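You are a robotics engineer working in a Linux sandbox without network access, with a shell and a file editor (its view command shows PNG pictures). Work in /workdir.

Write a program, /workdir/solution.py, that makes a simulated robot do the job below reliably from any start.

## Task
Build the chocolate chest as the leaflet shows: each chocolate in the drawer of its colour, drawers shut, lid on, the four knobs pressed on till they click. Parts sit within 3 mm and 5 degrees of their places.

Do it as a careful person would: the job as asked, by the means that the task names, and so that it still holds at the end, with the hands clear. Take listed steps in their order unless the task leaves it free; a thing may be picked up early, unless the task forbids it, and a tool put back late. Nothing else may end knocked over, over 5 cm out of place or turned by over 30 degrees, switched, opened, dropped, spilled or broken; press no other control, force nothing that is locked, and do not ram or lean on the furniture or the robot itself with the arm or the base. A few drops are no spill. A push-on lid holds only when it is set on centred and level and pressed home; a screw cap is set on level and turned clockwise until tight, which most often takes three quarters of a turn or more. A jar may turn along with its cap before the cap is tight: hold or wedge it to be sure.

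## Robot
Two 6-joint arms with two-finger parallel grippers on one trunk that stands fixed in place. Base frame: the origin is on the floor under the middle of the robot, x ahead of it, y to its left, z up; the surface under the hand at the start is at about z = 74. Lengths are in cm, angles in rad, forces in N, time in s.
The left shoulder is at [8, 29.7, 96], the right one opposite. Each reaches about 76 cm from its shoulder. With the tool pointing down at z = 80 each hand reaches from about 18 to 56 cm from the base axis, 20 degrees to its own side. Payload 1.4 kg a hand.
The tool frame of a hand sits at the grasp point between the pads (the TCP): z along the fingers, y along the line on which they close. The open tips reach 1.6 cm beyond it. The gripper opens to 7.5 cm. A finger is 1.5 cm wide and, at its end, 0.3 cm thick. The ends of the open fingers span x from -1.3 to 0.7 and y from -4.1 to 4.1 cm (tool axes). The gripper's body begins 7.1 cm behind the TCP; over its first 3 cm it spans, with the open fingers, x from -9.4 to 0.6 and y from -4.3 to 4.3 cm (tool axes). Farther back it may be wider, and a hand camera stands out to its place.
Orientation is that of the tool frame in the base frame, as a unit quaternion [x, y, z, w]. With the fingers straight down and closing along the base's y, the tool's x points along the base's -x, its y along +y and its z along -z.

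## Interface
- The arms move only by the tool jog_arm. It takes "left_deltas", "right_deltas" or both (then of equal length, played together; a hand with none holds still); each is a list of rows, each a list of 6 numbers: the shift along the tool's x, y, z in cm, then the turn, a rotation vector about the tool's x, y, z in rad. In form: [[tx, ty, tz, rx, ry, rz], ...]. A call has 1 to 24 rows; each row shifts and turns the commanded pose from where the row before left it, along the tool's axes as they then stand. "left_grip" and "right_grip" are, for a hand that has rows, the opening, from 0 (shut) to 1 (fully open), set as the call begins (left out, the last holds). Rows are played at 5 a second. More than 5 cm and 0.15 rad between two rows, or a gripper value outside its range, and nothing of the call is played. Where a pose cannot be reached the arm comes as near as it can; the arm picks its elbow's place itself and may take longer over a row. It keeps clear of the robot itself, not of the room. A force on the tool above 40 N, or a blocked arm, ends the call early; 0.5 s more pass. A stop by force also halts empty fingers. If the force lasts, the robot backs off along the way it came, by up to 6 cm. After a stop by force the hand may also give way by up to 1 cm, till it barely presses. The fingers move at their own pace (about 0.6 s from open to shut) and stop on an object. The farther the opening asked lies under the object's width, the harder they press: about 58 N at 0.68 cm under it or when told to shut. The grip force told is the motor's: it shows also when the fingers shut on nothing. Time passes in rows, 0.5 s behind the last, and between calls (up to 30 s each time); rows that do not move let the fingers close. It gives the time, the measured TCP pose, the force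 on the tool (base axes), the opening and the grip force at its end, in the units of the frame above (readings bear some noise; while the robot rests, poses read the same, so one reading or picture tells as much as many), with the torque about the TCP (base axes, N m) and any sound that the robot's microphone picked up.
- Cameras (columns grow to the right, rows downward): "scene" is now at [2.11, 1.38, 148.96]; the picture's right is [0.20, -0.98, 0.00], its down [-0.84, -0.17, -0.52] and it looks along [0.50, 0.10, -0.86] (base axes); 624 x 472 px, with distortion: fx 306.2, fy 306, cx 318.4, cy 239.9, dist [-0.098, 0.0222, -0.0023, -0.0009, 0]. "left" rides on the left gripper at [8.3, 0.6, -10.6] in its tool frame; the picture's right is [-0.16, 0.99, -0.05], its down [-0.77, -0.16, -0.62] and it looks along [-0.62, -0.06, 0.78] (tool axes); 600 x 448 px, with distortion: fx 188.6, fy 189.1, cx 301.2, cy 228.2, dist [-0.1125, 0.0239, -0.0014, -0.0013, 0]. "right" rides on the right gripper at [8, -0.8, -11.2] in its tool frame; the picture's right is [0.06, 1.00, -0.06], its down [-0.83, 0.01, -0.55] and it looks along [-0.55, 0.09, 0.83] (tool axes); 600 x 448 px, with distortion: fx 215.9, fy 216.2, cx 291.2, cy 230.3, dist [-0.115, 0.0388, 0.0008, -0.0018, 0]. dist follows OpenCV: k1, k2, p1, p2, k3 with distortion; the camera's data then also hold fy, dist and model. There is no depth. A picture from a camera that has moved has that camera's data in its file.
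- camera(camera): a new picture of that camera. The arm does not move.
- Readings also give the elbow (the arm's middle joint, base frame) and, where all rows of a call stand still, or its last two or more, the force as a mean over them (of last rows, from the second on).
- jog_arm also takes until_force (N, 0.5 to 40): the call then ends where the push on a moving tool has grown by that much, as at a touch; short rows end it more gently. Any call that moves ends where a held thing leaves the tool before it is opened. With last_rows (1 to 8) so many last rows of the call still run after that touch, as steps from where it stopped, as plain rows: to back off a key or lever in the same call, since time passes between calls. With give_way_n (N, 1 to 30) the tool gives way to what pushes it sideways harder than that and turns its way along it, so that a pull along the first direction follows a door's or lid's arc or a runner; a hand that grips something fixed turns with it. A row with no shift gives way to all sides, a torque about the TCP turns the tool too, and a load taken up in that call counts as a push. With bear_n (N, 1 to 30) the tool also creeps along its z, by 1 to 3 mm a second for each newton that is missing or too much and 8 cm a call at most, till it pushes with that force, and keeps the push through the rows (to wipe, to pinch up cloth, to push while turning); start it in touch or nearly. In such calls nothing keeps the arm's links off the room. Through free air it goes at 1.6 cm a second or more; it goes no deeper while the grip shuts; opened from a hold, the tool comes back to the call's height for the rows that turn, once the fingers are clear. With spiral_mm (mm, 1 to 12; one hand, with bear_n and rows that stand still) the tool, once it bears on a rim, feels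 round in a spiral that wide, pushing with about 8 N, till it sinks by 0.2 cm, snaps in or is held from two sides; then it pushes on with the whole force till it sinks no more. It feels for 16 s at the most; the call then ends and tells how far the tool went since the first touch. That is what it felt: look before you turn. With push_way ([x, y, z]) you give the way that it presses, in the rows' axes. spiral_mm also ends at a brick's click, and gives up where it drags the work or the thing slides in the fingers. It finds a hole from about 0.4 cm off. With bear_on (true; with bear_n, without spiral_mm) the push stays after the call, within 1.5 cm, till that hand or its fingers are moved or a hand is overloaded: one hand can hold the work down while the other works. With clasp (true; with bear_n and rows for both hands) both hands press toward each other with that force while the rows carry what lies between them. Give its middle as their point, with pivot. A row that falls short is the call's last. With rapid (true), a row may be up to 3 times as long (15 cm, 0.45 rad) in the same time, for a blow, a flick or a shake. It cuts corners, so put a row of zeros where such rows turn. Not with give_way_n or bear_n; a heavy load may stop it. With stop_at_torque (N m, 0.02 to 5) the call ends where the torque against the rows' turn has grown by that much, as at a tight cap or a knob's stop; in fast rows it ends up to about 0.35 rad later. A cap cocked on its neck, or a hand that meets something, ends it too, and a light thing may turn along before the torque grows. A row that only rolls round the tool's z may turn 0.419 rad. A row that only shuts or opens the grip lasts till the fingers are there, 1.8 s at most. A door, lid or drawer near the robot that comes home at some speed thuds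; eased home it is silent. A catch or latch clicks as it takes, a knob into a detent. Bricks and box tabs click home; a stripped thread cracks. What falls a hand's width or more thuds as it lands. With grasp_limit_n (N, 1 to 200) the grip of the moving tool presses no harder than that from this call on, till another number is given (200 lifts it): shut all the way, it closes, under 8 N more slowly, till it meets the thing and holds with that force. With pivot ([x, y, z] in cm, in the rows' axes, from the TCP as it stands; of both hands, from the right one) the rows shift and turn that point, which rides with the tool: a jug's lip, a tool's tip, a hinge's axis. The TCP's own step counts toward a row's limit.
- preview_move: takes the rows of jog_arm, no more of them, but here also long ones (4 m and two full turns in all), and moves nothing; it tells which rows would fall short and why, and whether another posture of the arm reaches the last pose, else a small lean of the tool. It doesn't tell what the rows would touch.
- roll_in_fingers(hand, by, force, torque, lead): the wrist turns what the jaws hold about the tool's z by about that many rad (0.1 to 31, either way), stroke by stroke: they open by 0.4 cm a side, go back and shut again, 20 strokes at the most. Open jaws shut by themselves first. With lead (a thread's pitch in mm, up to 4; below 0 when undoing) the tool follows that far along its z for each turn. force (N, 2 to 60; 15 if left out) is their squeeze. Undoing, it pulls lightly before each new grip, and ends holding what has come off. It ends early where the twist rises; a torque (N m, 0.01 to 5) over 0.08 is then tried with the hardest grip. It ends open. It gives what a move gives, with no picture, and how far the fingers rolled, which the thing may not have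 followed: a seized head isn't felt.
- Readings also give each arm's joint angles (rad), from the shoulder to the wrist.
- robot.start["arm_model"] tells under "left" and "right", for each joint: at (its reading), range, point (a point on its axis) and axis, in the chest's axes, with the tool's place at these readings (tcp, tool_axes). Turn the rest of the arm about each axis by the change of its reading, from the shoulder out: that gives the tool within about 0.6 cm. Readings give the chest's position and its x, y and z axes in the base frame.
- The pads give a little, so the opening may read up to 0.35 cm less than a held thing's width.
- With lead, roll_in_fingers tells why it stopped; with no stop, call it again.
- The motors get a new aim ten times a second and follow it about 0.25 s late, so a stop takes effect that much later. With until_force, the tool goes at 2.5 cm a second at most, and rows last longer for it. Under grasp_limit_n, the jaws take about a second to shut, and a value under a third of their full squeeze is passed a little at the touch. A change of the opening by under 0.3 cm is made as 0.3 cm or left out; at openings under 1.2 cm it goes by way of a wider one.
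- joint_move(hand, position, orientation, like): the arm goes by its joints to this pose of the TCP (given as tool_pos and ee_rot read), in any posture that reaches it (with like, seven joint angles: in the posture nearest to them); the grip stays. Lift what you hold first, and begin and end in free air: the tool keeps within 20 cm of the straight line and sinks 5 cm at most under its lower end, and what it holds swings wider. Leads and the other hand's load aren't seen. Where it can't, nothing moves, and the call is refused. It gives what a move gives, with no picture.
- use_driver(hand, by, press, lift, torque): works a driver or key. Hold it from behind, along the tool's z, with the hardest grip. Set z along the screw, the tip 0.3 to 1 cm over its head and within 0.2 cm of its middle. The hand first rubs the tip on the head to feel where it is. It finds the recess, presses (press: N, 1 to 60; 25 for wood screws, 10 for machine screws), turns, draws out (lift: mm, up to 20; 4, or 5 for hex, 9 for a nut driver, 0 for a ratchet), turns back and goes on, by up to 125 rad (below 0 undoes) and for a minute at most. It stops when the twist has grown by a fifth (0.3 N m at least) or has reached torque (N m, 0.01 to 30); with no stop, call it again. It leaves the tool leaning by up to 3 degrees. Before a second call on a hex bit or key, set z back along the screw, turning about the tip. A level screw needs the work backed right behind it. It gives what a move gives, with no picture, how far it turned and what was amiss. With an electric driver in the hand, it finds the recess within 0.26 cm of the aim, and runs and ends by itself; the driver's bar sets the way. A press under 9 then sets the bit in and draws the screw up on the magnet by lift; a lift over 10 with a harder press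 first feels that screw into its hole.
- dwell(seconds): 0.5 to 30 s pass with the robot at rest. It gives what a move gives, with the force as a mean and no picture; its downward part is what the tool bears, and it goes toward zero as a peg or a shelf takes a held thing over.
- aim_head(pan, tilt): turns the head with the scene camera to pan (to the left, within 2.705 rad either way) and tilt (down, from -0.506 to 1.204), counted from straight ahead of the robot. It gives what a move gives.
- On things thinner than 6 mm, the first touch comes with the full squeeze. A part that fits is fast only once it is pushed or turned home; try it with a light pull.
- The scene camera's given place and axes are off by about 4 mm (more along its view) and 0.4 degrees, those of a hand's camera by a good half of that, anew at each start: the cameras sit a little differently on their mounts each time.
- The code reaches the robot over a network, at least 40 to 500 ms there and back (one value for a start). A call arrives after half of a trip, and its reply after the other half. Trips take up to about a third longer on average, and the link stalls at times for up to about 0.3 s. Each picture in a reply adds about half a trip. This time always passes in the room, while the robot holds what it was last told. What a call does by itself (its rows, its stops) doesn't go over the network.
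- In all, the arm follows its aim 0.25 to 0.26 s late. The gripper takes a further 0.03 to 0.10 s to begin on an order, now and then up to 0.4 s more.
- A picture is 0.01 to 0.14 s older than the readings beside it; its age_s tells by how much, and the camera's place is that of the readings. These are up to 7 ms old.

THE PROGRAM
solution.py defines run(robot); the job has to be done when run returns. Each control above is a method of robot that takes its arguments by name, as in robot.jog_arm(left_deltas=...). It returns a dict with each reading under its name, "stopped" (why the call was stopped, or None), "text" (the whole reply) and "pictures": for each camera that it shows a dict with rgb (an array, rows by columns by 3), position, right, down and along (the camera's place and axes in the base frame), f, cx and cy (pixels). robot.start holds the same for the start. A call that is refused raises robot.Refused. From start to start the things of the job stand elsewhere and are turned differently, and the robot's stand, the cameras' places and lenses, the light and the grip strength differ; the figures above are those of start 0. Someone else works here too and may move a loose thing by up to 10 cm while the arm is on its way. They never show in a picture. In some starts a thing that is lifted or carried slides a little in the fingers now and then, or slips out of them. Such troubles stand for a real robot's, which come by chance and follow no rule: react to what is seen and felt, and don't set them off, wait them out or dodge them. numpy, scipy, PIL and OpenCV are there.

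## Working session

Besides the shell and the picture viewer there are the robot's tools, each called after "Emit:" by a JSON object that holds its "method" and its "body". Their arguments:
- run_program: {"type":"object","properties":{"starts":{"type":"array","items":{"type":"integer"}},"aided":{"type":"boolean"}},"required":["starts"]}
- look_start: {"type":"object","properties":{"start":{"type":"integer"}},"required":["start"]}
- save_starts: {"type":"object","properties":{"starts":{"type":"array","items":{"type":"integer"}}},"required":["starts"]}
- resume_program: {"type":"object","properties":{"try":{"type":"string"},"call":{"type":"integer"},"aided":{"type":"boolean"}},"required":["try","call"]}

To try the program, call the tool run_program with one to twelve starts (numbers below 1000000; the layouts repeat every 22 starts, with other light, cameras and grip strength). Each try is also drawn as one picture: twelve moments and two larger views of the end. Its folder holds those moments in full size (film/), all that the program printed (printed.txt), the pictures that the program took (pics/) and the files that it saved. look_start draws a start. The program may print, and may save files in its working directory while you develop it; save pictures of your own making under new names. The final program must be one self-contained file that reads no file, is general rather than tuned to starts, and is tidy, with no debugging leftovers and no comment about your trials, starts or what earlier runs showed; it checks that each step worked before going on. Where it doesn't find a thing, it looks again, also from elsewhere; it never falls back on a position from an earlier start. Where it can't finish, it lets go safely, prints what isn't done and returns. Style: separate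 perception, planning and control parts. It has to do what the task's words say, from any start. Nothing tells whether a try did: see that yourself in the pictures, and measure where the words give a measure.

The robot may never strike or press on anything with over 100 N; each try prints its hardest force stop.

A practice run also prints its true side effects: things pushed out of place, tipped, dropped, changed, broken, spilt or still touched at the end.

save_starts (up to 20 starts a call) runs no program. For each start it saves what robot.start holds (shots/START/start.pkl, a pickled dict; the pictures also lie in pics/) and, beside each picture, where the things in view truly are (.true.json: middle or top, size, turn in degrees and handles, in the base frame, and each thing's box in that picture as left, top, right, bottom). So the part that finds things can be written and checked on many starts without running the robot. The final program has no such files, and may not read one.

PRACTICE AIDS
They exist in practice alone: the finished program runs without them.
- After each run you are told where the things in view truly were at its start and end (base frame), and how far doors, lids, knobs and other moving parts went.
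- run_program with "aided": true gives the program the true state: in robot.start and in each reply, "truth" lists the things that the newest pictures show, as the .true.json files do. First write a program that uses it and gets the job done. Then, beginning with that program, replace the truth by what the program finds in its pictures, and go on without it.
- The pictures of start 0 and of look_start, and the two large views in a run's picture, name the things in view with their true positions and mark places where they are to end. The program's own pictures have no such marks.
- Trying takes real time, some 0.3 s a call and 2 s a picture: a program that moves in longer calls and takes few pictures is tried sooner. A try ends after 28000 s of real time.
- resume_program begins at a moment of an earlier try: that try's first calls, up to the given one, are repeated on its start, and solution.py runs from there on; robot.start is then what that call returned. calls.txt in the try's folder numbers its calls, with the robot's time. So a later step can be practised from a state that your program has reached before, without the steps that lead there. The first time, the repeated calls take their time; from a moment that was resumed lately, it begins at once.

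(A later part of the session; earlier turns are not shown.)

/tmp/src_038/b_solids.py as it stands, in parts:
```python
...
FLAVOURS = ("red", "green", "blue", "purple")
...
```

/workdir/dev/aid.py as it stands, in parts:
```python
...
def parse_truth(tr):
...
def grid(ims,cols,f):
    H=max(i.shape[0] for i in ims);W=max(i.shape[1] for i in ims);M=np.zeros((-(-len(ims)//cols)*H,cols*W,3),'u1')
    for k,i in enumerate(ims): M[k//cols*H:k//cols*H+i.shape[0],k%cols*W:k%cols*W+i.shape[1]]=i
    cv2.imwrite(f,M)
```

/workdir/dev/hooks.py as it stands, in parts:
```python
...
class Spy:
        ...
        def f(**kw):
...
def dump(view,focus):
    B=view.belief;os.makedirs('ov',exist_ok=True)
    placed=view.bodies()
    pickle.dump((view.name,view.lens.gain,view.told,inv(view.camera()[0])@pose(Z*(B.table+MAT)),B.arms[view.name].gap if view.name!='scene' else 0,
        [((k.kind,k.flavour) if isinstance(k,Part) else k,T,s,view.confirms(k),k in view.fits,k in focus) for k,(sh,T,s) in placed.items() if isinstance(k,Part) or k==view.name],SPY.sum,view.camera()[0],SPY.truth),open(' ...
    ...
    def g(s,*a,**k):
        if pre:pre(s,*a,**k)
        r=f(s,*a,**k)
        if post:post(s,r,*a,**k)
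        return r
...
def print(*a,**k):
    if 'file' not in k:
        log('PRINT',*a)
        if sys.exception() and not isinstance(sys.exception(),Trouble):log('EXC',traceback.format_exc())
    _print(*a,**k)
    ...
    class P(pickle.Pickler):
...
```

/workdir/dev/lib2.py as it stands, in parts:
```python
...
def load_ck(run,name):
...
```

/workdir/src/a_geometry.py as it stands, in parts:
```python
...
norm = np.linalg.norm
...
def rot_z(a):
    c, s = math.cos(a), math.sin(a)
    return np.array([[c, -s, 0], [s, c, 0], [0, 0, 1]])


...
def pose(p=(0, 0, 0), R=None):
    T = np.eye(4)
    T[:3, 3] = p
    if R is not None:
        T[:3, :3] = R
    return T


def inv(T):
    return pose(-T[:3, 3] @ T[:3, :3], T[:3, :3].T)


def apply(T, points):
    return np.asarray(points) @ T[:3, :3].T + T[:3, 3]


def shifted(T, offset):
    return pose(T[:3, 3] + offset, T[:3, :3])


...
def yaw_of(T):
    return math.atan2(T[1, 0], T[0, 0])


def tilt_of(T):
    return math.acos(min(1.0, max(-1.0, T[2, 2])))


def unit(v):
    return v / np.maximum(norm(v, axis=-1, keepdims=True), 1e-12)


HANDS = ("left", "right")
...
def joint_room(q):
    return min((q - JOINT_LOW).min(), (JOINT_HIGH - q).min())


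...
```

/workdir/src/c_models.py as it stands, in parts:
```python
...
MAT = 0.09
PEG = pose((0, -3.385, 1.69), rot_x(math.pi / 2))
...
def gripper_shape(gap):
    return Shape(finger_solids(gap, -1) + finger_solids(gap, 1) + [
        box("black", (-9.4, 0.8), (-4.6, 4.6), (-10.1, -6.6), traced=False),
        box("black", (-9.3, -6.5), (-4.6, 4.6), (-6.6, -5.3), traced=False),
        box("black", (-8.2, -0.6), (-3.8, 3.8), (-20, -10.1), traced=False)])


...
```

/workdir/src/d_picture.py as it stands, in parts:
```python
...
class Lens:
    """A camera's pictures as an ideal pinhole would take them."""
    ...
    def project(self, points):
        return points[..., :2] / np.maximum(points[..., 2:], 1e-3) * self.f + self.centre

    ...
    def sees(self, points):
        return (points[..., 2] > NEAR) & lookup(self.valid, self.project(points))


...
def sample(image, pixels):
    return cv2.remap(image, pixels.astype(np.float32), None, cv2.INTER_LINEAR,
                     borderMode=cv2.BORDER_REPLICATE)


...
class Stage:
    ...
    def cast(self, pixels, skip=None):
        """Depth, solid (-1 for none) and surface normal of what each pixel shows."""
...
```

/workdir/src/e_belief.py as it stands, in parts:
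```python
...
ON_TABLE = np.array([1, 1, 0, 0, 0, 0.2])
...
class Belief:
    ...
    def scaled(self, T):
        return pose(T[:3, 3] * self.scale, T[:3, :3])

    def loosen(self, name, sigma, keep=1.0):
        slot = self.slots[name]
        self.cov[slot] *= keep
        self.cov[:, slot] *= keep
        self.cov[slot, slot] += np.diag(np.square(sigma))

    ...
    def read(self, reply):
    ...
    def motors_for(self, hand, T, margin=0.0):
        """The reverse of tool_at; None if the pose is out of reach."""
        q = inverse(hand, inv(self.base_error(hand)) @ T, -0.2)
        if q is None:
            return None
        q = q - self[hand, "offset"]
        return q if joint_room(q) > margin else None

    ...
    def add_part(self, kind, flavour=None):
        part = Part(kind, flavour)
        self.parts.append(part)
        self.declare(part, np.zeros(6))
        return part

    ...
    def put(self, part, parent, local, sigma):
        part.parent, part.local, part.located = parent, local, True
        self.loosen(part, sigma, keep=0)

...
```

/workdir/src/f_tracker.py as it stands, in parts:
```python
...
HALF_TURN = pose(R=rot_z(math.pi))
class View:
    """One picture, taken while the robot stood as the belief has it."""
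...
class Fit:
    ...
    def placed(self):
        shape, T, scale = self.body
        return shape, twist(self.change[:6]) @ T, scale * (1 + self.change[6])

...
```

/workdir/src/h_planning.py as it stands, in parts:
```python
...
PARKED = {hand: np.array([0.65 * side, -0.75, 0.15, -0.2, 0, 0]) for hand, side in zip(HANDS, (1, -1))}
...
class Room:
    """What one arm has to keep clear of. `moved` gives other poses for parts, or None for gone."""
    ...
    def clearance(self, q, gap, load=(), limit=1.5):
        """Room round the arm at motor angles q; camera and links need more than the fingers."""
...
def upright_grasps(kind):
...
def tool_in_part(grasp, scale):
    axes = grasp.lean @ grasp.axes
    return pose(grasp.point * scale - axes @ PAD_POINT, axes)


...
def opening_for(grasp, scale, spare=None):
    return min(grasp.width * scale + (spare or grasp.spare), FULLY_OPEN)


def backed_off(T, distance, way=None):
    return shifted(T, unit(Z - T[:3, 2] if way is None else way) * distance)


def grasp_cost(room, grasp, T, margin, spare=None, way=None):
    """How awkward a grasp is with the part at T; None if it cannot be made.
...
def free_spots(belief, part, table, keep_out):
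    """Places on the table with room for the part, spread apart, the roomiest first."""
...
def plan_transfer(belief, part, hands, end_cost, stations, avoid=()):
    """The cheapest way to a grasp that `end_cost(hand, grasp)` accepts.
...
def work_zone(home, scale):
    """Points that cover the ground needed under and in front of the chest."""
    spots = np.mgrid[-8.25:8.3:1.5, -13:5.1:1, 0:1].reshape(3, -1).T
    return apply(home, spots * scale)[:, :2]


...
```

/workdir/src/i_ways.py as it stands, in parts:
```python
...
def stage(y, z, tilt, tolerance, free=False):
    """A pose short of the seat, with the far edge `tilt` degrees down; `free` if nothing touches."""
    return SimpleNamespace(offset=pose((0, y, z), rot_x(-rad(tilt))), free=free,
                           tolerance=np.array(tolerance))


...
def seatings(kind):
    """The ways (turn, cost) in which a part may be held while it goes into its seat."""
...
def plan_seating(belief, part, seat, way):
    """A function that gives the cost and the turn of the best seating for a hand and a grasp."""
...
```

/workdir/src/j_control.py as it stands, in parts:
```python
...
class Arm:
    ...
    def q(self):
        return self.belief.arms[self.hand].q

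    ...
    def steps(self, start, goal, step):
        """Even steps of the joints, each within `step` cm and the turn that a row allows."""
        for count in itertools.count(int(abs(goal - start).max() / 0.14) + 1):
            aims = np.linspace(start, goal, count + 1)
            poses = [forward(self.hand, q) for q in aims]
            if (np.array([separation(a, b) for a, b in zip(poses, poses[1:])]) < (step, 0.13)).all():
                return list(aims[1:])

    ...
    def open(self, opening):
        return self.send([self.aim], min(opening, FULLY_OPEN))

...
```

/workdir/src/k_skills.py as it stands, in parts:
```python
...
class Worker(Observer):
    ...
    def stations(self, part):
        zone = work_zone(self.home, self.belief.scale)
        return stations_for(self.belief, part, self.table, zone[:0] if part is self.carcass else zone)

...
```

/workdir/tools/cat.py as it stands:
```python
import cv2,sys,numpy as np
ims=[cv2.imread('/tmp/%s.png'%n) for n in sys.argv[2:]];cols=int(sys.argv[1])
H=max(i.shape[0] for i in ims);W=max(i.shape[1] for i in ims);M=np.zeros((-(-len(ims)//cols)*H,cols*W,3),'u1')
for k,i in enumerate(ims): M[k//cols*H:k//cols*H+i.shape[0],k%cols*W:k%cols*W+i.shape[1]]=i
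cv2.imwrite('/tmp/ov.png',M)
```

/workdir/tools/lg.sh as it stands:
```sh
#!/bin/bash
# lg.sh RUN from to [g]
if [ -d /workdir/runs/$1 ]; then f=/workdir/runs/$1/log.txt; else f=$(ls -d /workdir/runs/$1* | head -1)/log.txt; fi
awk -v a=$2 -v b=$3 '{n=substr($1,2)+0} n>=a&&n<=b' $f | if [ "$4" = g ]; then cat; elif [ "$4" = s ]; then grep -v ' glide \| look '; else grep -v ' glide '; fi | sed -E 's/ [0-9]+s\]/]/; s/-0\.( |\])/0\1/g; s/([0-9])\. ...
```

View /tmp/ov.png

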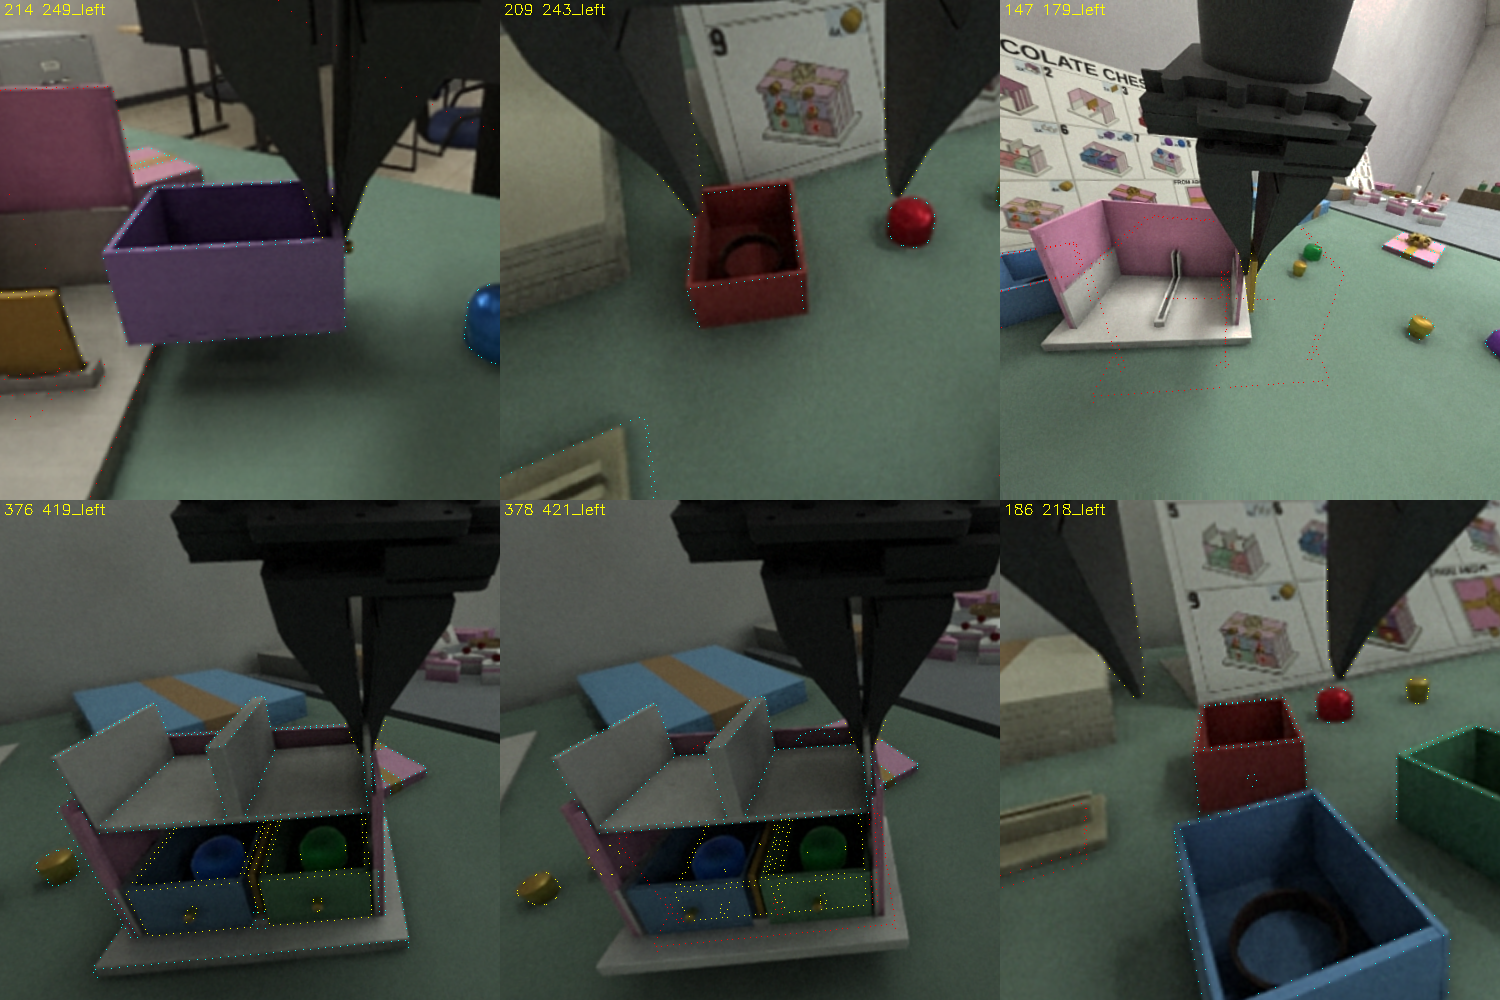

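```bash
cd /workdir; python tools/ov.py 040_start1 1 500 3 115 136 139; cp /tmp/ov.png /tmp/a.png; tools/lg.sh 040_start11 250 330 | grep -v STEER | cut -c1-170 | head -36; tools/lg.sh 040_start10 155 181 s| cut -c1-190;  tools/lg.sh 040_start4 668 838 s| grep -v 'STEER\|CLASP'| cut -c1-150; cat > /tmp/t.py <<'E'
exec(open('/workdir/dev/lib2.py').read())
job=load_ck('040_start12','3');B=job.belief;st=job.steps[4]
print(job.home[:3,3],yaw_of(job.home),B.pose(job.carcass)[:3,3],yaw_of(B.pose(job.carcass)),B.scale,st.parent.local[:3,3]/B.scale)
seat=B.pose(st.parent)@B.scaled(st.seat);f=plan_seating(B,st.part,seat,st.way)
for h in HANDS:print(h,[(g.pitch,f(h,g)[0]) for g in upright_grasps('chocolate')[:5]])
E
python /tmp/t.py
```

```text
[251] look l [-0.3 0.6 0 0 0 -0.1] 5 | blue drawer 1 0.99 1.00 1.00 [-0.3 0.3 0 0 0 0]
[251] PICK blue drawer left sides [0 -2.8 1.7] 36 0 at [51.9 21.8 0] -179 up [0 0 1]
[257] look l [0.2 0.5 -0.3 0 0.1 0.1] 5 | blue drawer 1 1.00 0.93 1.00 [0 0 0 0 0 -0.1]
[259] look l [0.6 0.3 0 0 0.1 0.1] 6 | blue drawer 1 0.95 0.96 1.00 [0 0 0 0 0 0]
[261] gap 5.45 of 5.53 8.4
[263] look l [0.4 0 0.3 0 0 0.1] 4 | blue drawer 1 1.00 0.97 0.97 [-0.1 0.3 0 0.1 0.1 0]
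[266] STOP stopped in row 11 (left hand): the held thing left the tool; the commanded pose is now the measured one
[267] PRINT Setback: the blue drawer has slipped out.
[270] SURVEY missing ['blue drawer'] wall [-0.1 -1 0 63.94] off []
[271] SURVEY missing ['blue drawer'] wall [-0.1 -1 0 63.94] off []
[271] LOOKAT [40 9 76]
[274] look l [0.3 0 -0.3 0.1 0.1 0.1] 4
[274] FIND blue drawer 5 beat 0.06 True 1.93 [39.9 8.9 3.4] -140 up [0 0 -1] 2s [([39.6, 8.7, 76.4], -141.0, 90)]
[274] LOOKAT [40 9 76]
[277] look l [0 0 0 0 0 0.1] 7 | blue drawer 1 0.88 0.94 1.00 [-0.2 -0.1 0 0 0 -180]
[277] FIND blue drawer 5 beat 1.87 False 2s []
[277] PICK blue drawer left sides [0 -2 1.65] -127 0 at [40 9 3.4] 39 up [0 0 -1]
[280] look l [-0.4 -0.3 -0.3 0.1 0 -0.1] 6 | blue drawer 1 0.89 0.97 1.00 [0 0 0 0 0 0]
[280] FIND blue drawer 5 beat 1.92 True 1.88 [40 9 3.4] 40 up [0 0 -1] 1s [([39.6, 8.7, 76.4], -141.0, 90)]
[284] look l [-0.4 -0.3 -0.3 0.1 0 -0.2] 5 | blue drawer 1 0.98 0.94 1.00 [-0.2 0 0 0 0 0.3]
[284] FIND blue drawer 5 beat 1.98 False 1s []
[287] gap 5.5 of 5.53 5.3
[289] look l [-0.2 -0.2 -0.3 0.1 0.1 -0.1] 6 | blue drawer 1 0.98 0.94 1.00 [0.2 0.7 -0.4 -0.3 0.1 0]
[289] SETDOWN blue drawer [33 21] 150 [0 -1 0]
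[294] look l [0.4 0 -0.2 -0.1 0 0] 5 | blue drawer 1 1.00 0.99 1.00 [0 0.1 0.2 -0.1 0.1 0]
[300] look l [0.4 -0.3 -0.2 -0.1 0 0.1] 5 | blue drawer 1 0.96 0.99 1.00 [-0.1 0 0 0 0.8 0]
[300] PICK blue drawer left sides [0 -2.8 1.7] 42 0 at [32.8 21.5 3.5] 148 up [0 -1 0]
[306] look l [0.2 -0.8 -0.2 0.2 0.1 0.2] 7 | blue drawer 1 0.94 0.94 1.00 [-0.2 0 0.2 0 0 0]
[306] FIND blue drawer 5 beat 1.94 True 1.98 [31.1 18.5 3.5] -30 up [0 -1 0] 1s [([31.9, 19.5, 78.5], -31.0, 0)]
[306] PICK blue drawer left sides [0 -2.8 1.7] 42 0 at [31.1 18.5 3.5] -30 up [0 -1 0]
[310] look l [-0.1 -0.3 0 0 0 0.1] 6 | blue drawer 1 0.93 0.97 1.00 [-0.2 0 0.1 0 0.1 0]
[310] FIND blue drawer 5 beat 1.97 True 1.96 [32.8 21.4 3.5] 148 up [0 -1 0] 2s [([31.9, 19.5, 78.5], -31.0, 0)]
[310] PICK blue drawer left sides [0 -2.8 1.7] 42 0 at [32.8 21.4 3.5] 148 up [0 -1 0]
[314] look l [0.2 -0.4 0 0.1 0.1 0] 7 | blue drawer 1 0.94 0.98 1.00 [-0.2 0 0 0 -0.1 0]
[314] FIND blue drawer 5 beat 1.99 False 1s []
[316] look l [0.2 -0.4 0.2 0.1 0 0] 7 | blue drawer 1 0.94 0.97 1.00 [0 0 0 0 -0.1 0]
[157] STOP stopped in row 7 (left hand): the held thing left the tool; the commanded pose is now the measured one
[158] PRINT Setback: the divider has slipped out.
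[163] SURVEY missing ['divider'] wall [0.08 -1 0 66.4] off []
[163] LOOKAT [44 3 76]
[169] SURVEY missing ['divider'] wall [0.08 -1 0 66.4] off []
[169] LOOKAT [43 6 75]
[173] FIND divider 2 beat 0.06 False 0s []
[173] FIND divider askew beat 1.55 True 1.93 [44.1 7.5 2.7] -29 up [-0.9 0.4 0] 7s [([43.5, 6.3, 74.5], 36.0, 90)]
[173] LOOKAT [43 6 76]
[176] FIND divider 2 beat 1.64 False 0s []
[176] FIND divider askew beat 1.7 True 1.72 [44.1 7.4 1.3] -163 up [-1 0 0.1] 13s [([43.5, 6.3, 74.5], 36.0, 90)]
[176] PRINT Setback: there is no way to grasp the divider.
[180] SURVEY missing [] wall [0.08 -1 0 66.4] off ['divider 0.8 20']
[180] PRINT Setback: there is no way to grasp the divider.
[181] SURVEY missing [] wall [0.08 -1 0 66.4] off ['divider 0.8 21']
[181] PRINT Setback: there is no way to grasp the divider.
[181] PRINT too many setbacks in one step
[670] STOP stopped in row 15 (left hand): the held thing left the tool; the commanded pose is now the measured one
[671] PRINT Setback: the knob has slipped out.
[674] SURVEY missing ['knob'] wall [-0.24 -0.97 0 74.87] off []
[675] SURVEY missing ['knob'] wall [-0.24 -0.97 0 74.87] off []
[675] LOOKAT [34 34 75]
[678] FIND knob 3 beat 0.06 True 2.0 [33.7 34 0] 0 up [0 0 1] 0s [([45.1, -24.2, 75.6], -68.0, 0), ([33.9, 33.7, 75.6], 5.0, 0)]
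[678] LOOKAT [34 34 75]
[681] PICK knob left round [0 0 1.65] -40 0 at [33.7 34 0] 1 up [0 0 1]
[686] FIND knob 3 beat 2.01 False 0s []
[689] gap 1.68 of 1.78 56.0
[724] TEXT heard: snap
[728] INSERTED knob [0.1 -0.6 0.5 0.3 -0.1 30]
[728] TRUE knob [1.6 0.7 0] 90
[729] CHECKPOINT 11
[733] PICK knob right round [0 0 1.65] 45 0 at [44.9 -23.9 0] 0 up [0 0 1]
[740] gap 1.67 of 1.78 55.6
[742] SETDOWN knob [28 18] 60 [0 0 1]
[757] PICK knob left round [0 0 1.65] -40 0 at [28.1 18.1 0] 60 up [0 0 1]
[764] gap 1.69 of 1.78 56.2
[788] TEXT heard: snap
[792] INSERTED knob [-0.4 -0.5 0.8 0.3 -0.3 120]
[792] TRUE knob [0.2 0 0] 90
[793] CHECKPOINT 12
[796] PICK knob left round [0 0 1.65] -40 0 at [42.4 33.4 0] 9 up [0 0 1]
[805] gap 1.68 of 1.78 56.2
[810] STOP stopped in row 5 (left hand): the held thing left the tool; the commanded pose is now the measured one
[811] PRINT Setback: the knob has slipped out.
[814] SURVEY missing ['knob'] wall [-0.24 -0.97 0 74.87] off []
[815] SURVEY missing ['knob'] wall [-0.24 -0.97 0 74.87] off []
[815] LOOKAT [80 11 75]
[819] FIND knob 3 beat 0.06 False 1s []
[819] FIND knob askew beat 1.55 False 31s []
[819] LOOKAT [24 -11 75]
[825] FIND knob 3 beat 0.06 True 1.96 [23.9 -10.6 0.8] 35 up [0 1 0.1] 0s [([42.1, 9.3, 77.2], -119.0, 90), ([38.8, 3.5, 77.2], -119.0, 90)]
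[825] LOOKAT [24 -11 75]
[828] FIND knob 3 beat 1.96 True 1.89 [23.9 -10.5 0.8] 35 up [0 1 0.1] 0s [([42.1, 9.3, 77.2], -119.0, 90), ([38.8, 3.5, 77.2], -119.0, 90)]
[828] PICK knob right round [0 0 1.65] 45 0 at [23.9 -10.5 0.8] 35 up [0 1 0.1]
[833] FIND knob 3 beat 1.67 True 1.65 [23.9 -10.5 0.8] 33 up [0 1 0.1] 0s [([42.1, 9.3, 77.2], -119.0, 90), ([38.8, 3.5, 77.2], -119.0, 90)]
[833] FIND knob askew beat 1.77 True 1.96 [23.8 -10.4 0.2] -134 up [-0.9 -0.4 0.1] 4s [([42.1, 9.3, 77.2], -119.0, 90), ([38.8, 3.5, 77.2], -119.0, 90
[833] PRINT Setback: there is no way to grasp the knob.
[836] SURVEY missing [] wall [-0.24 -0.97 0 74.87] off []
[836] PRINT Setback: there is no way to grasp the knob.
[837] SURVEY missing [] wall [-0.24 -0.97 0 74.87] off []
[837] PRINT Setback: there is no way to grasp the knob.
[838] SURVEY missing [] wall [-0.24 -0.97 0 74.87] off []
[838] PRINT Setback: there is no way to grasp the knob.
[838] PRINT too many setbacks in one step
[41.67 -2.12 73.91] -2.303834612632515 [41.91 -2.66 73.83] -2.1871937130077193 0.9184604579769744 [-3.07  0.17  0.79]
left [(0, np.float64(3.1423456068180453)), (10, np.float64(3.0886982031909045)), (20, None), (30, None), (42, None)]
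right [(0, None), (10, None), (20, None), (30, None), (42, None)]
```

View /tmp/a.png

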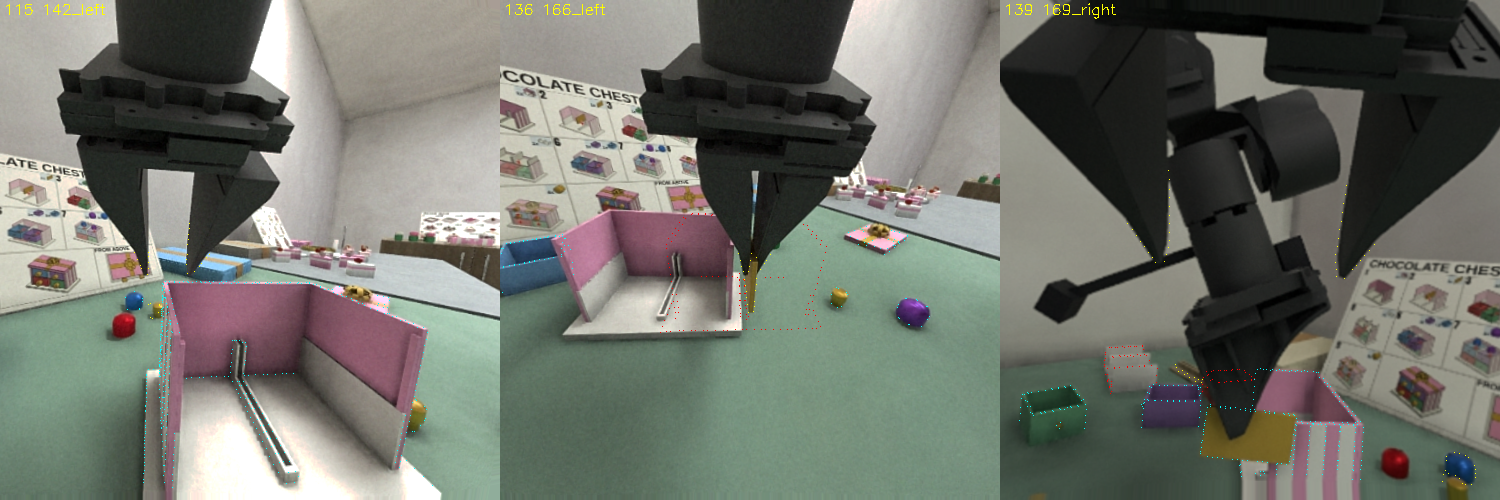

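```bash
cd /workdir; tools/lg.sh 040_start12 0 360 s | grep -v 'STEER' | cut -c1-130 | tail -22; cat > /tmp/t.py <<'E'
exec(open('/workdir/dev/lib2.py').read())
job=load_ck('040_start12','3');B=job.belief;st=job.steps[4]
seat=B.pose(st.parent)@B.scaled(st.seat);f=plan_seating(B,st.part,seat,st.way)
print(plan_transfer(B,st.part,HANDS,lambda h,g:f(h,g)[0],job.stations(st.part)))
for h in HANDS:
  room=Room(B,h,{st.part:B.pose(st.part)},False)
  print(h,B[h,'offset'],B[h,'base'],sorted((round(c,1),g.pitch) for g in upright_grasps('chocolate') if (c:=grasp_cost(room,g,B.pose(st.part),.05)) is not None)[:5])
print(free_spots(B,st.part,job.table,work_zone(job.home,B.scale)))
way=st.way
last=seat@B.scaled(way.stages[-1].offset)
for h in HANDS:
  room=Room(B,h,{st.part:None},False)
  for g in upright_grasps('chocolate')[:4]:
    even=pose(R=rot_z(-g.heading));out=[]
    for (turn,toll),lab in zip(seatings('chocolate'),itertools.product((0,-6,6,-11,11),range(0,360,15))):
        tool=last@turn@even@tool_in_part(g,B.scale);q=B.motors_for(h,tool,0.0)
        if q is None:continue
        c=room.clearance(q,opening_for(g,B.scale,.45),limit=.3)
        q2=B.motors_for(h,backed_off(tool,3,Z))
        if c>-0.1:out.append((lab,round(c,2),round(joint_room(q),2),round(q[2],2),q2 is not None and round(q2[2],2)))
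    print(h,g.pitch,str(sorted(out,key=lambda o:-o[1])[:5]).replace('np.float64',''))
E
python /tmp/t.py
```

```text
[311] PICK purple choc left round [0 0 1.55] 10 0 at [30.1 23.9 0] 30 up [0 0 1]
[319] gap 2.39 of 2.5 5.4
[337] LOOKAT [40 -4 76]
[340] INSERTED purple choc [1 0.8 0.4 -0.1 -0.2 -150.5]
[340] TRUE purple choc [1.2 1.3 -0.4] 0
[341] CHECKPOINT 3
[345] SURVEY missing ['green choc'] wall [0.22 -0.98 0 57.82] off []
[345] LOOKAT [56 -4 75]
[349] FIND green choc 3 beat 0.06 True 1.4 [56.4 -4.2 0] 0 up [0 0 1] 0s [([56.3, -4.5, 74.8], 55.0, 0)]
[349] FIND green choc askew beat 1.55 True 2.0 [56.7 -4 0.6] 171 up [-0.8 -0.3 0.5] 4s [([56.3, -4.5, 74.8], 55.0, 0)]
[349] LOOKAT [56 -4 75]
[352] FIND green choc 3 beat 1.9 False 0s []
[352] PRINT Setback: there is no way to grasp the green choc.
[355] SURVEY missing [] wall [0.22 -0.98 0 57.82] off []
[355] PRINT Setback: there is no way to grasp the green choc.
[356] SURVEY missing [] wall [0.22 -0.98 0 57.82] off []
[356] PRINT Setback: there is no way to grasp the green choc.
[357] SURVEY missing [] wall [0.22 -0.98 0 57.82] off []
[357] PRINT Setback: there is no way to grasp the green choc.
[358] SURVEY missing [] wall [0.22 -0.98 0 57.82] off []
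[358] PRINT Setback: there is no way to grasp the green choc.
[358] PRINT too many setbacks in one step
None
left [ 0.01  0.    0.01  0.01 -0.03 -0.07] [ 0.41  0.21 -0.24  0.   -0.01  0.  ] []
right [ 0.01  0.   -0.01  0.07 -0.02 -0.01] [ 1.44  0.29 -0.56 -0.   -0.01  0.  ] []
[(array([46., 16.]), 0.0), (array([30., 24.]), 0.0), (array([44., 24.]), 0.0), (array([52., 22.]), 0.0), (array([34., 32.]), 0.0), (array([24., 30.]), 0.0), (array([36., 42.]), 0.0)]
left 0 [((11, 0), (0.13), (0.74), (-0.12), (-0.15)), ((11, 345), (0.12), (0.46), (-0.04), (-0.07)), ((6, 0), (0.04), (0.73), (-0.28), (-0.31)), ((6, 345), (-0.03), (0.46), (-0.19), (-0.23))]
left 10 [((11, 0), (0.07), (0.67), (-0.07), (-0.11)), ((11, 15), (0.06), (0.95), (-0.09), (-0.13)), ((6, 15), (0.03), (0.8), (-0.25), (-0.28)), ((6, 0), (0.0), (0.67), (-0.24), (-0.27)), ((11, 345), (-0.04), (0.39), (-0.08), (-0.12))]
left 20 [((-11, 180), (-0.02), (0.28), (-0.11), (-0.14))]
left 30 [((-6, 165), (-0.01), (0.51), (-0.15), (-0.19)), ((-11, 180), (-0.03), (0.19), (-0.17), (-0.21)), ((-11, 165), (-0.06), (0.51), (-0.01), (-0.04)), ((0, 150), (-0.07), (0.81), (-0.18), (-0.21))]
right 0 []
right 10 []
right 20 [((-11, 195), (-0.0), (1.28), (0.13), (0.09)), ((-11, 180), (-0.02), (1.24), (0.08), (0.04))]
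right 30 [((-6, 165), (-0.01), (1.22), (0.26), (0.23)), ((-11, 180), (-0.03), (1.17), (0.31), (0.29)), ((-11, 165), (-0.06), (1.22), (0.26), (0.23)), ((0, 150), (-0.07), (1.24), (0.25), (0.22))]
```

```bash
cd /workdir; python tools/ov.py 040_start12 5 75 4 349r 352 345r | tail -1; cp /tmp/ov.png /tmp/a.png; python tools/ov.py 040_start11 3 125 4 274r 277 300 306; cp /tmp/ov.png /tmp/b.png;  python tools/ov.py 040_start10 2.5 150 4 173r 176r 176; cp /tmp/ov.png /tmp/c.png; python tools/ov.py 040_start4 7.5 50 4 825r 828 833r 833; cp /tmp/ov.png /tmp/d.png; python tools/cat.py 1 a b c d
```

```text
(no output)
```

View /tmp/ov.png

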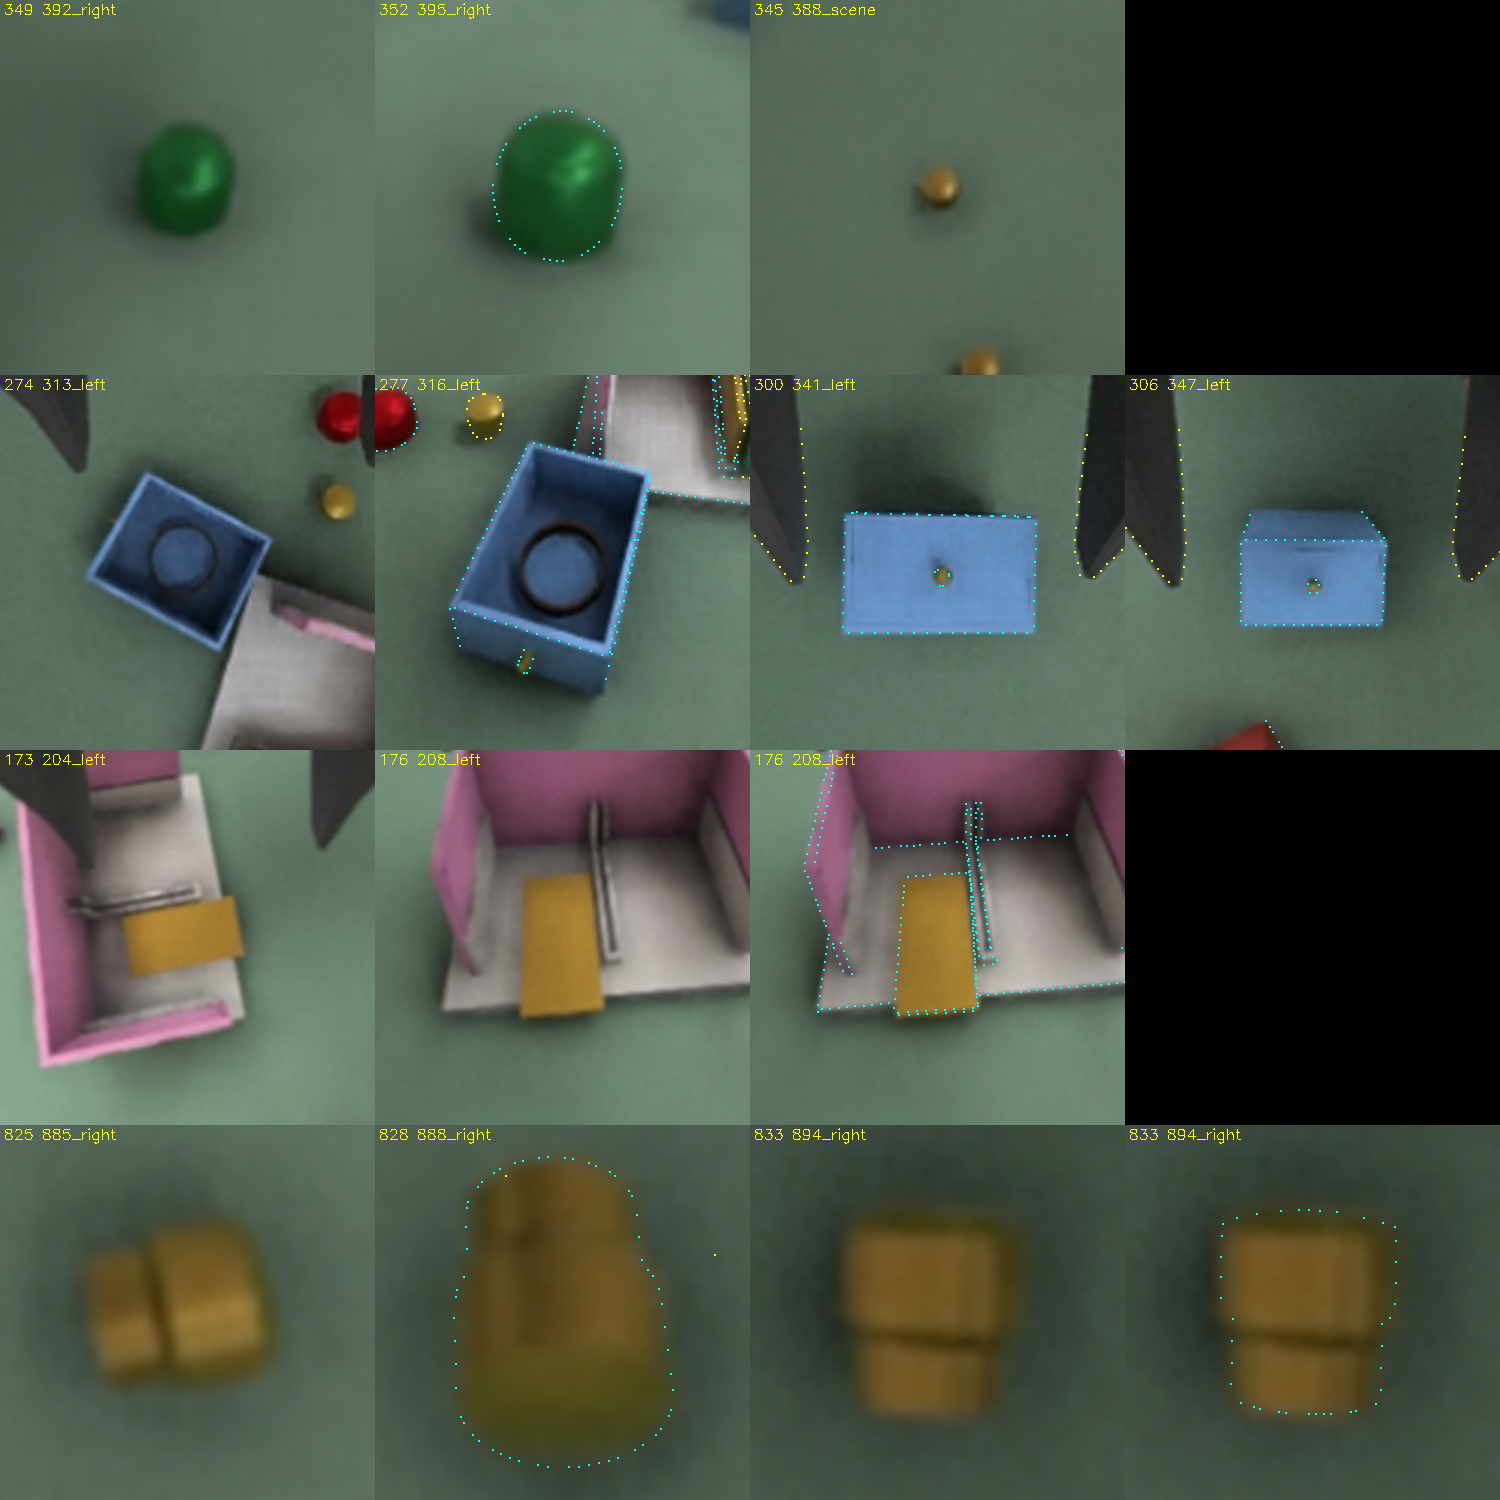

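```bash
cd /workdir; cat >> dev/lib2.py <<'E'
_ST=None
class Old(View):
    def bodies(s):return {**View.bodies(s),**s.extra}
@lru_cache(maxsize=3)
def _index(run):return [(f,np.array(json.load(open(f))['position'])) for f in glob.glob(run+'/pics/*.json') if 'true' not in f]
_LENS={}
def old_view(run,c):
    global _ST
    run='/workdir/runs/'+run;d=pickle.load(open(run+'/ov/%03d.pkl'%c,'rb'));cam,gain,told,mat,gap,items,sm,C,truth=d
    f=min([f for f,p in _index(run) if cam in os.path.basename(f) and norm(p-told[:3,3])<0.05],key=lambda f:abs(int(cv2.imread(f[:-4]+'png').sum(dtype='i8'))-sm))
    shot=json.load(open(f));shot['rgb']=cv2.imread(f[:-4]+'png')[...,::-1];shot.setdefault('f',shot.get('fx'))
    if (run,cam) not in _LENS:_LENS[run,cam]=Lens(shot)
    L=_LENS[run,cam];L.gain=gain
    _ST=_ST or pickle.load(open('/workdir/shots/0/start.pkl','rb'));B=Belief(_ST)
    for h in HANDS:B.arms[h].q=PARKED[h]
    B['table'][0]=(C@mat)[2,3]-MAT;B.loosen('table',[0.02],0);B.loosen('scale',[0.002],0);B.loosen('scene',[.08]*3+[.003]*3,0)
    v=Old(B,'scene',L,shot);v.told=C;v.extra={};v.P={};v.cam=cam;v.truth=parse_truth(truth or []);v.was={}
    for k,T,s,good,fitted,foc in items:
        if isinstance(k,str):v.extra['own']=(gripper_shape(round(max(gap,0)*50)/50),T,1);continue
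        B['scale'][0]=s;p=B.add_part(*k);B.put(p,None,shifted(C@T,-Z*B.table),ON_TABLE*.05);n=p.name
        while n in v.P:n+='+'
        v.P[n]=p;v.was[p]=(good,fitted,foc)
    return v
E
cat > /tmp/t.py <<'E'
exec(open('/workdir/dev/lib2.py').read())
import random
rows=[];ims=[]
for run in sorted(glob.glob('runs/039*')+glob.glob('runs/040*')):
  run=run[5:];cs=sorted(int(os.path.basename(f)[:-4]) for f in glob.glob('runs/%s/ov/*'%run));n=0
  for c in cs:
    d=pickle.load(open('runs/%s/ov/%03d.pkl'%(run,c),'rb'))
    if d[0]=='scene' or not any(k[0]=='drawer' and g and abs((inv(d[3])@T)[2,3])<.3 for k,T,s,g,*_ in d[5]):continue
    n+=1
    if n>14 and random.random()<.85:continue
    view=old_view(run,c);placed=view.bodies();lens,stage=view.lens,view.stage(list(placed.values()))
    for name,drawer in view.P.items():
      if drawer.kind!='drawer' or not view.was[drawer][0] or tilt_of(drawer.local)>.2:continue
      tr=[U for k,U,t in view.truth if k==name]
      if not tr:continue
      right=math.cos(yaw_of(tr[0])-yaw_of(drawer.local))>0
      _,T,scale=placed[drawer]
      for sign, end in ((1, T), (-1, T @ HALF_TURN)):
        peg = apply(end, (PEG[:3, 3] - Y * 0.3) * scale)
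        face = apply(end, (PEG[:3, 3] + [(x, -0.02, z) for x in (-1.5, 1.5) for z in (-0.5, 0, 0.5)])* scale)
        points = np.vstack([peg, face]);size = 0.4 * lens.f / peg[2];cos=-unit(peg) @ -end[:3, 1]
        if (cos < 0.25 or size < 2.2 or not lens.sees(points).all() or (stage.cast(lens.project(points))[0] < points[:, 2] - 0.8).any()):continue
        spots = lens.project(peg) + np.mgrid[-3:4, -3:4].T * size / 5
        plain = np.median(sample(view.image, lens.project(face)[None])[0], axis=0)
        basis = np.c_[plain, unit(np.array([1.0, 0.8, 0.35])) * norm(plain)]
        gold = np.linalg.lstsq(basis, sample(view.image, spots).reshape(-1, 3).T, rcond=None)[0][1]
        rows.append((run,c,name,(sign>0)==right,gold.max(),size,cos,sample(view.image,lens.project(peg)+np.mgrid[-30:30,-30:30].T*size/7)))
pickle.dump(rows,open('/tmp/facing.pkl','wb'))
for fl in FLAVOURS:
  for t in (0,1):
    g=[r[4] for r in rows if r[2].startswith(fl) and r[3]==t];print(fl,t,len(g),np.percentile(g,[0,5,25,50,75,95,100]).round(2))
bad=[r for r in rows if (r[4]>.28)!=r[3]]
for r in bad[:48]:
    im=cv2.resize(r[7].clip(0,255).astype('u1')[...,::-1],None,fx=2,fy=2);cv2.putText(im,'%d %.2f %.1f %.1f'%r[3:7],(1,10),0,.38,(0,255,255));cv2.putText(im,'%s %d'%(r[0][9:],r[1]),(1,117),0,.38,(0,255,255));ims.append(im)
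print(len(bad),len(rows));grid(ims,12,'/tmp/ov.png')
E
time python /tmp/t.py
```

```text
red 0 7 [0.03 0.03 0.05 0.1  0.19 0.42 0.51]
red 1 30 [0.68 0.77 1.19 1.49 1.74 1.9  1.93]
green 0 24 [-0.01 -0.01  0.01  0.02  0.04  0.06  0.07]
green 1 28 [0.37 0.62 0.8  1.   1.19 1.42 1.54]
blue 0 26 [0.   0.01 0.01 0.02 0.03 0.08 1.27]
blue 1 41 [0.22 0.24 0.41 0.69 1.04 1.47 1.65]
purple 0 8 [0.02 0.02 0.02 0.02 0.03 0.04 0.05]
purple 1 52 [0.29 0.46 0.6  0.87 1.07 1.35 1.45]
6 216
real	0m14.859s
user	0m13.329s
sys	0m0.884s
```

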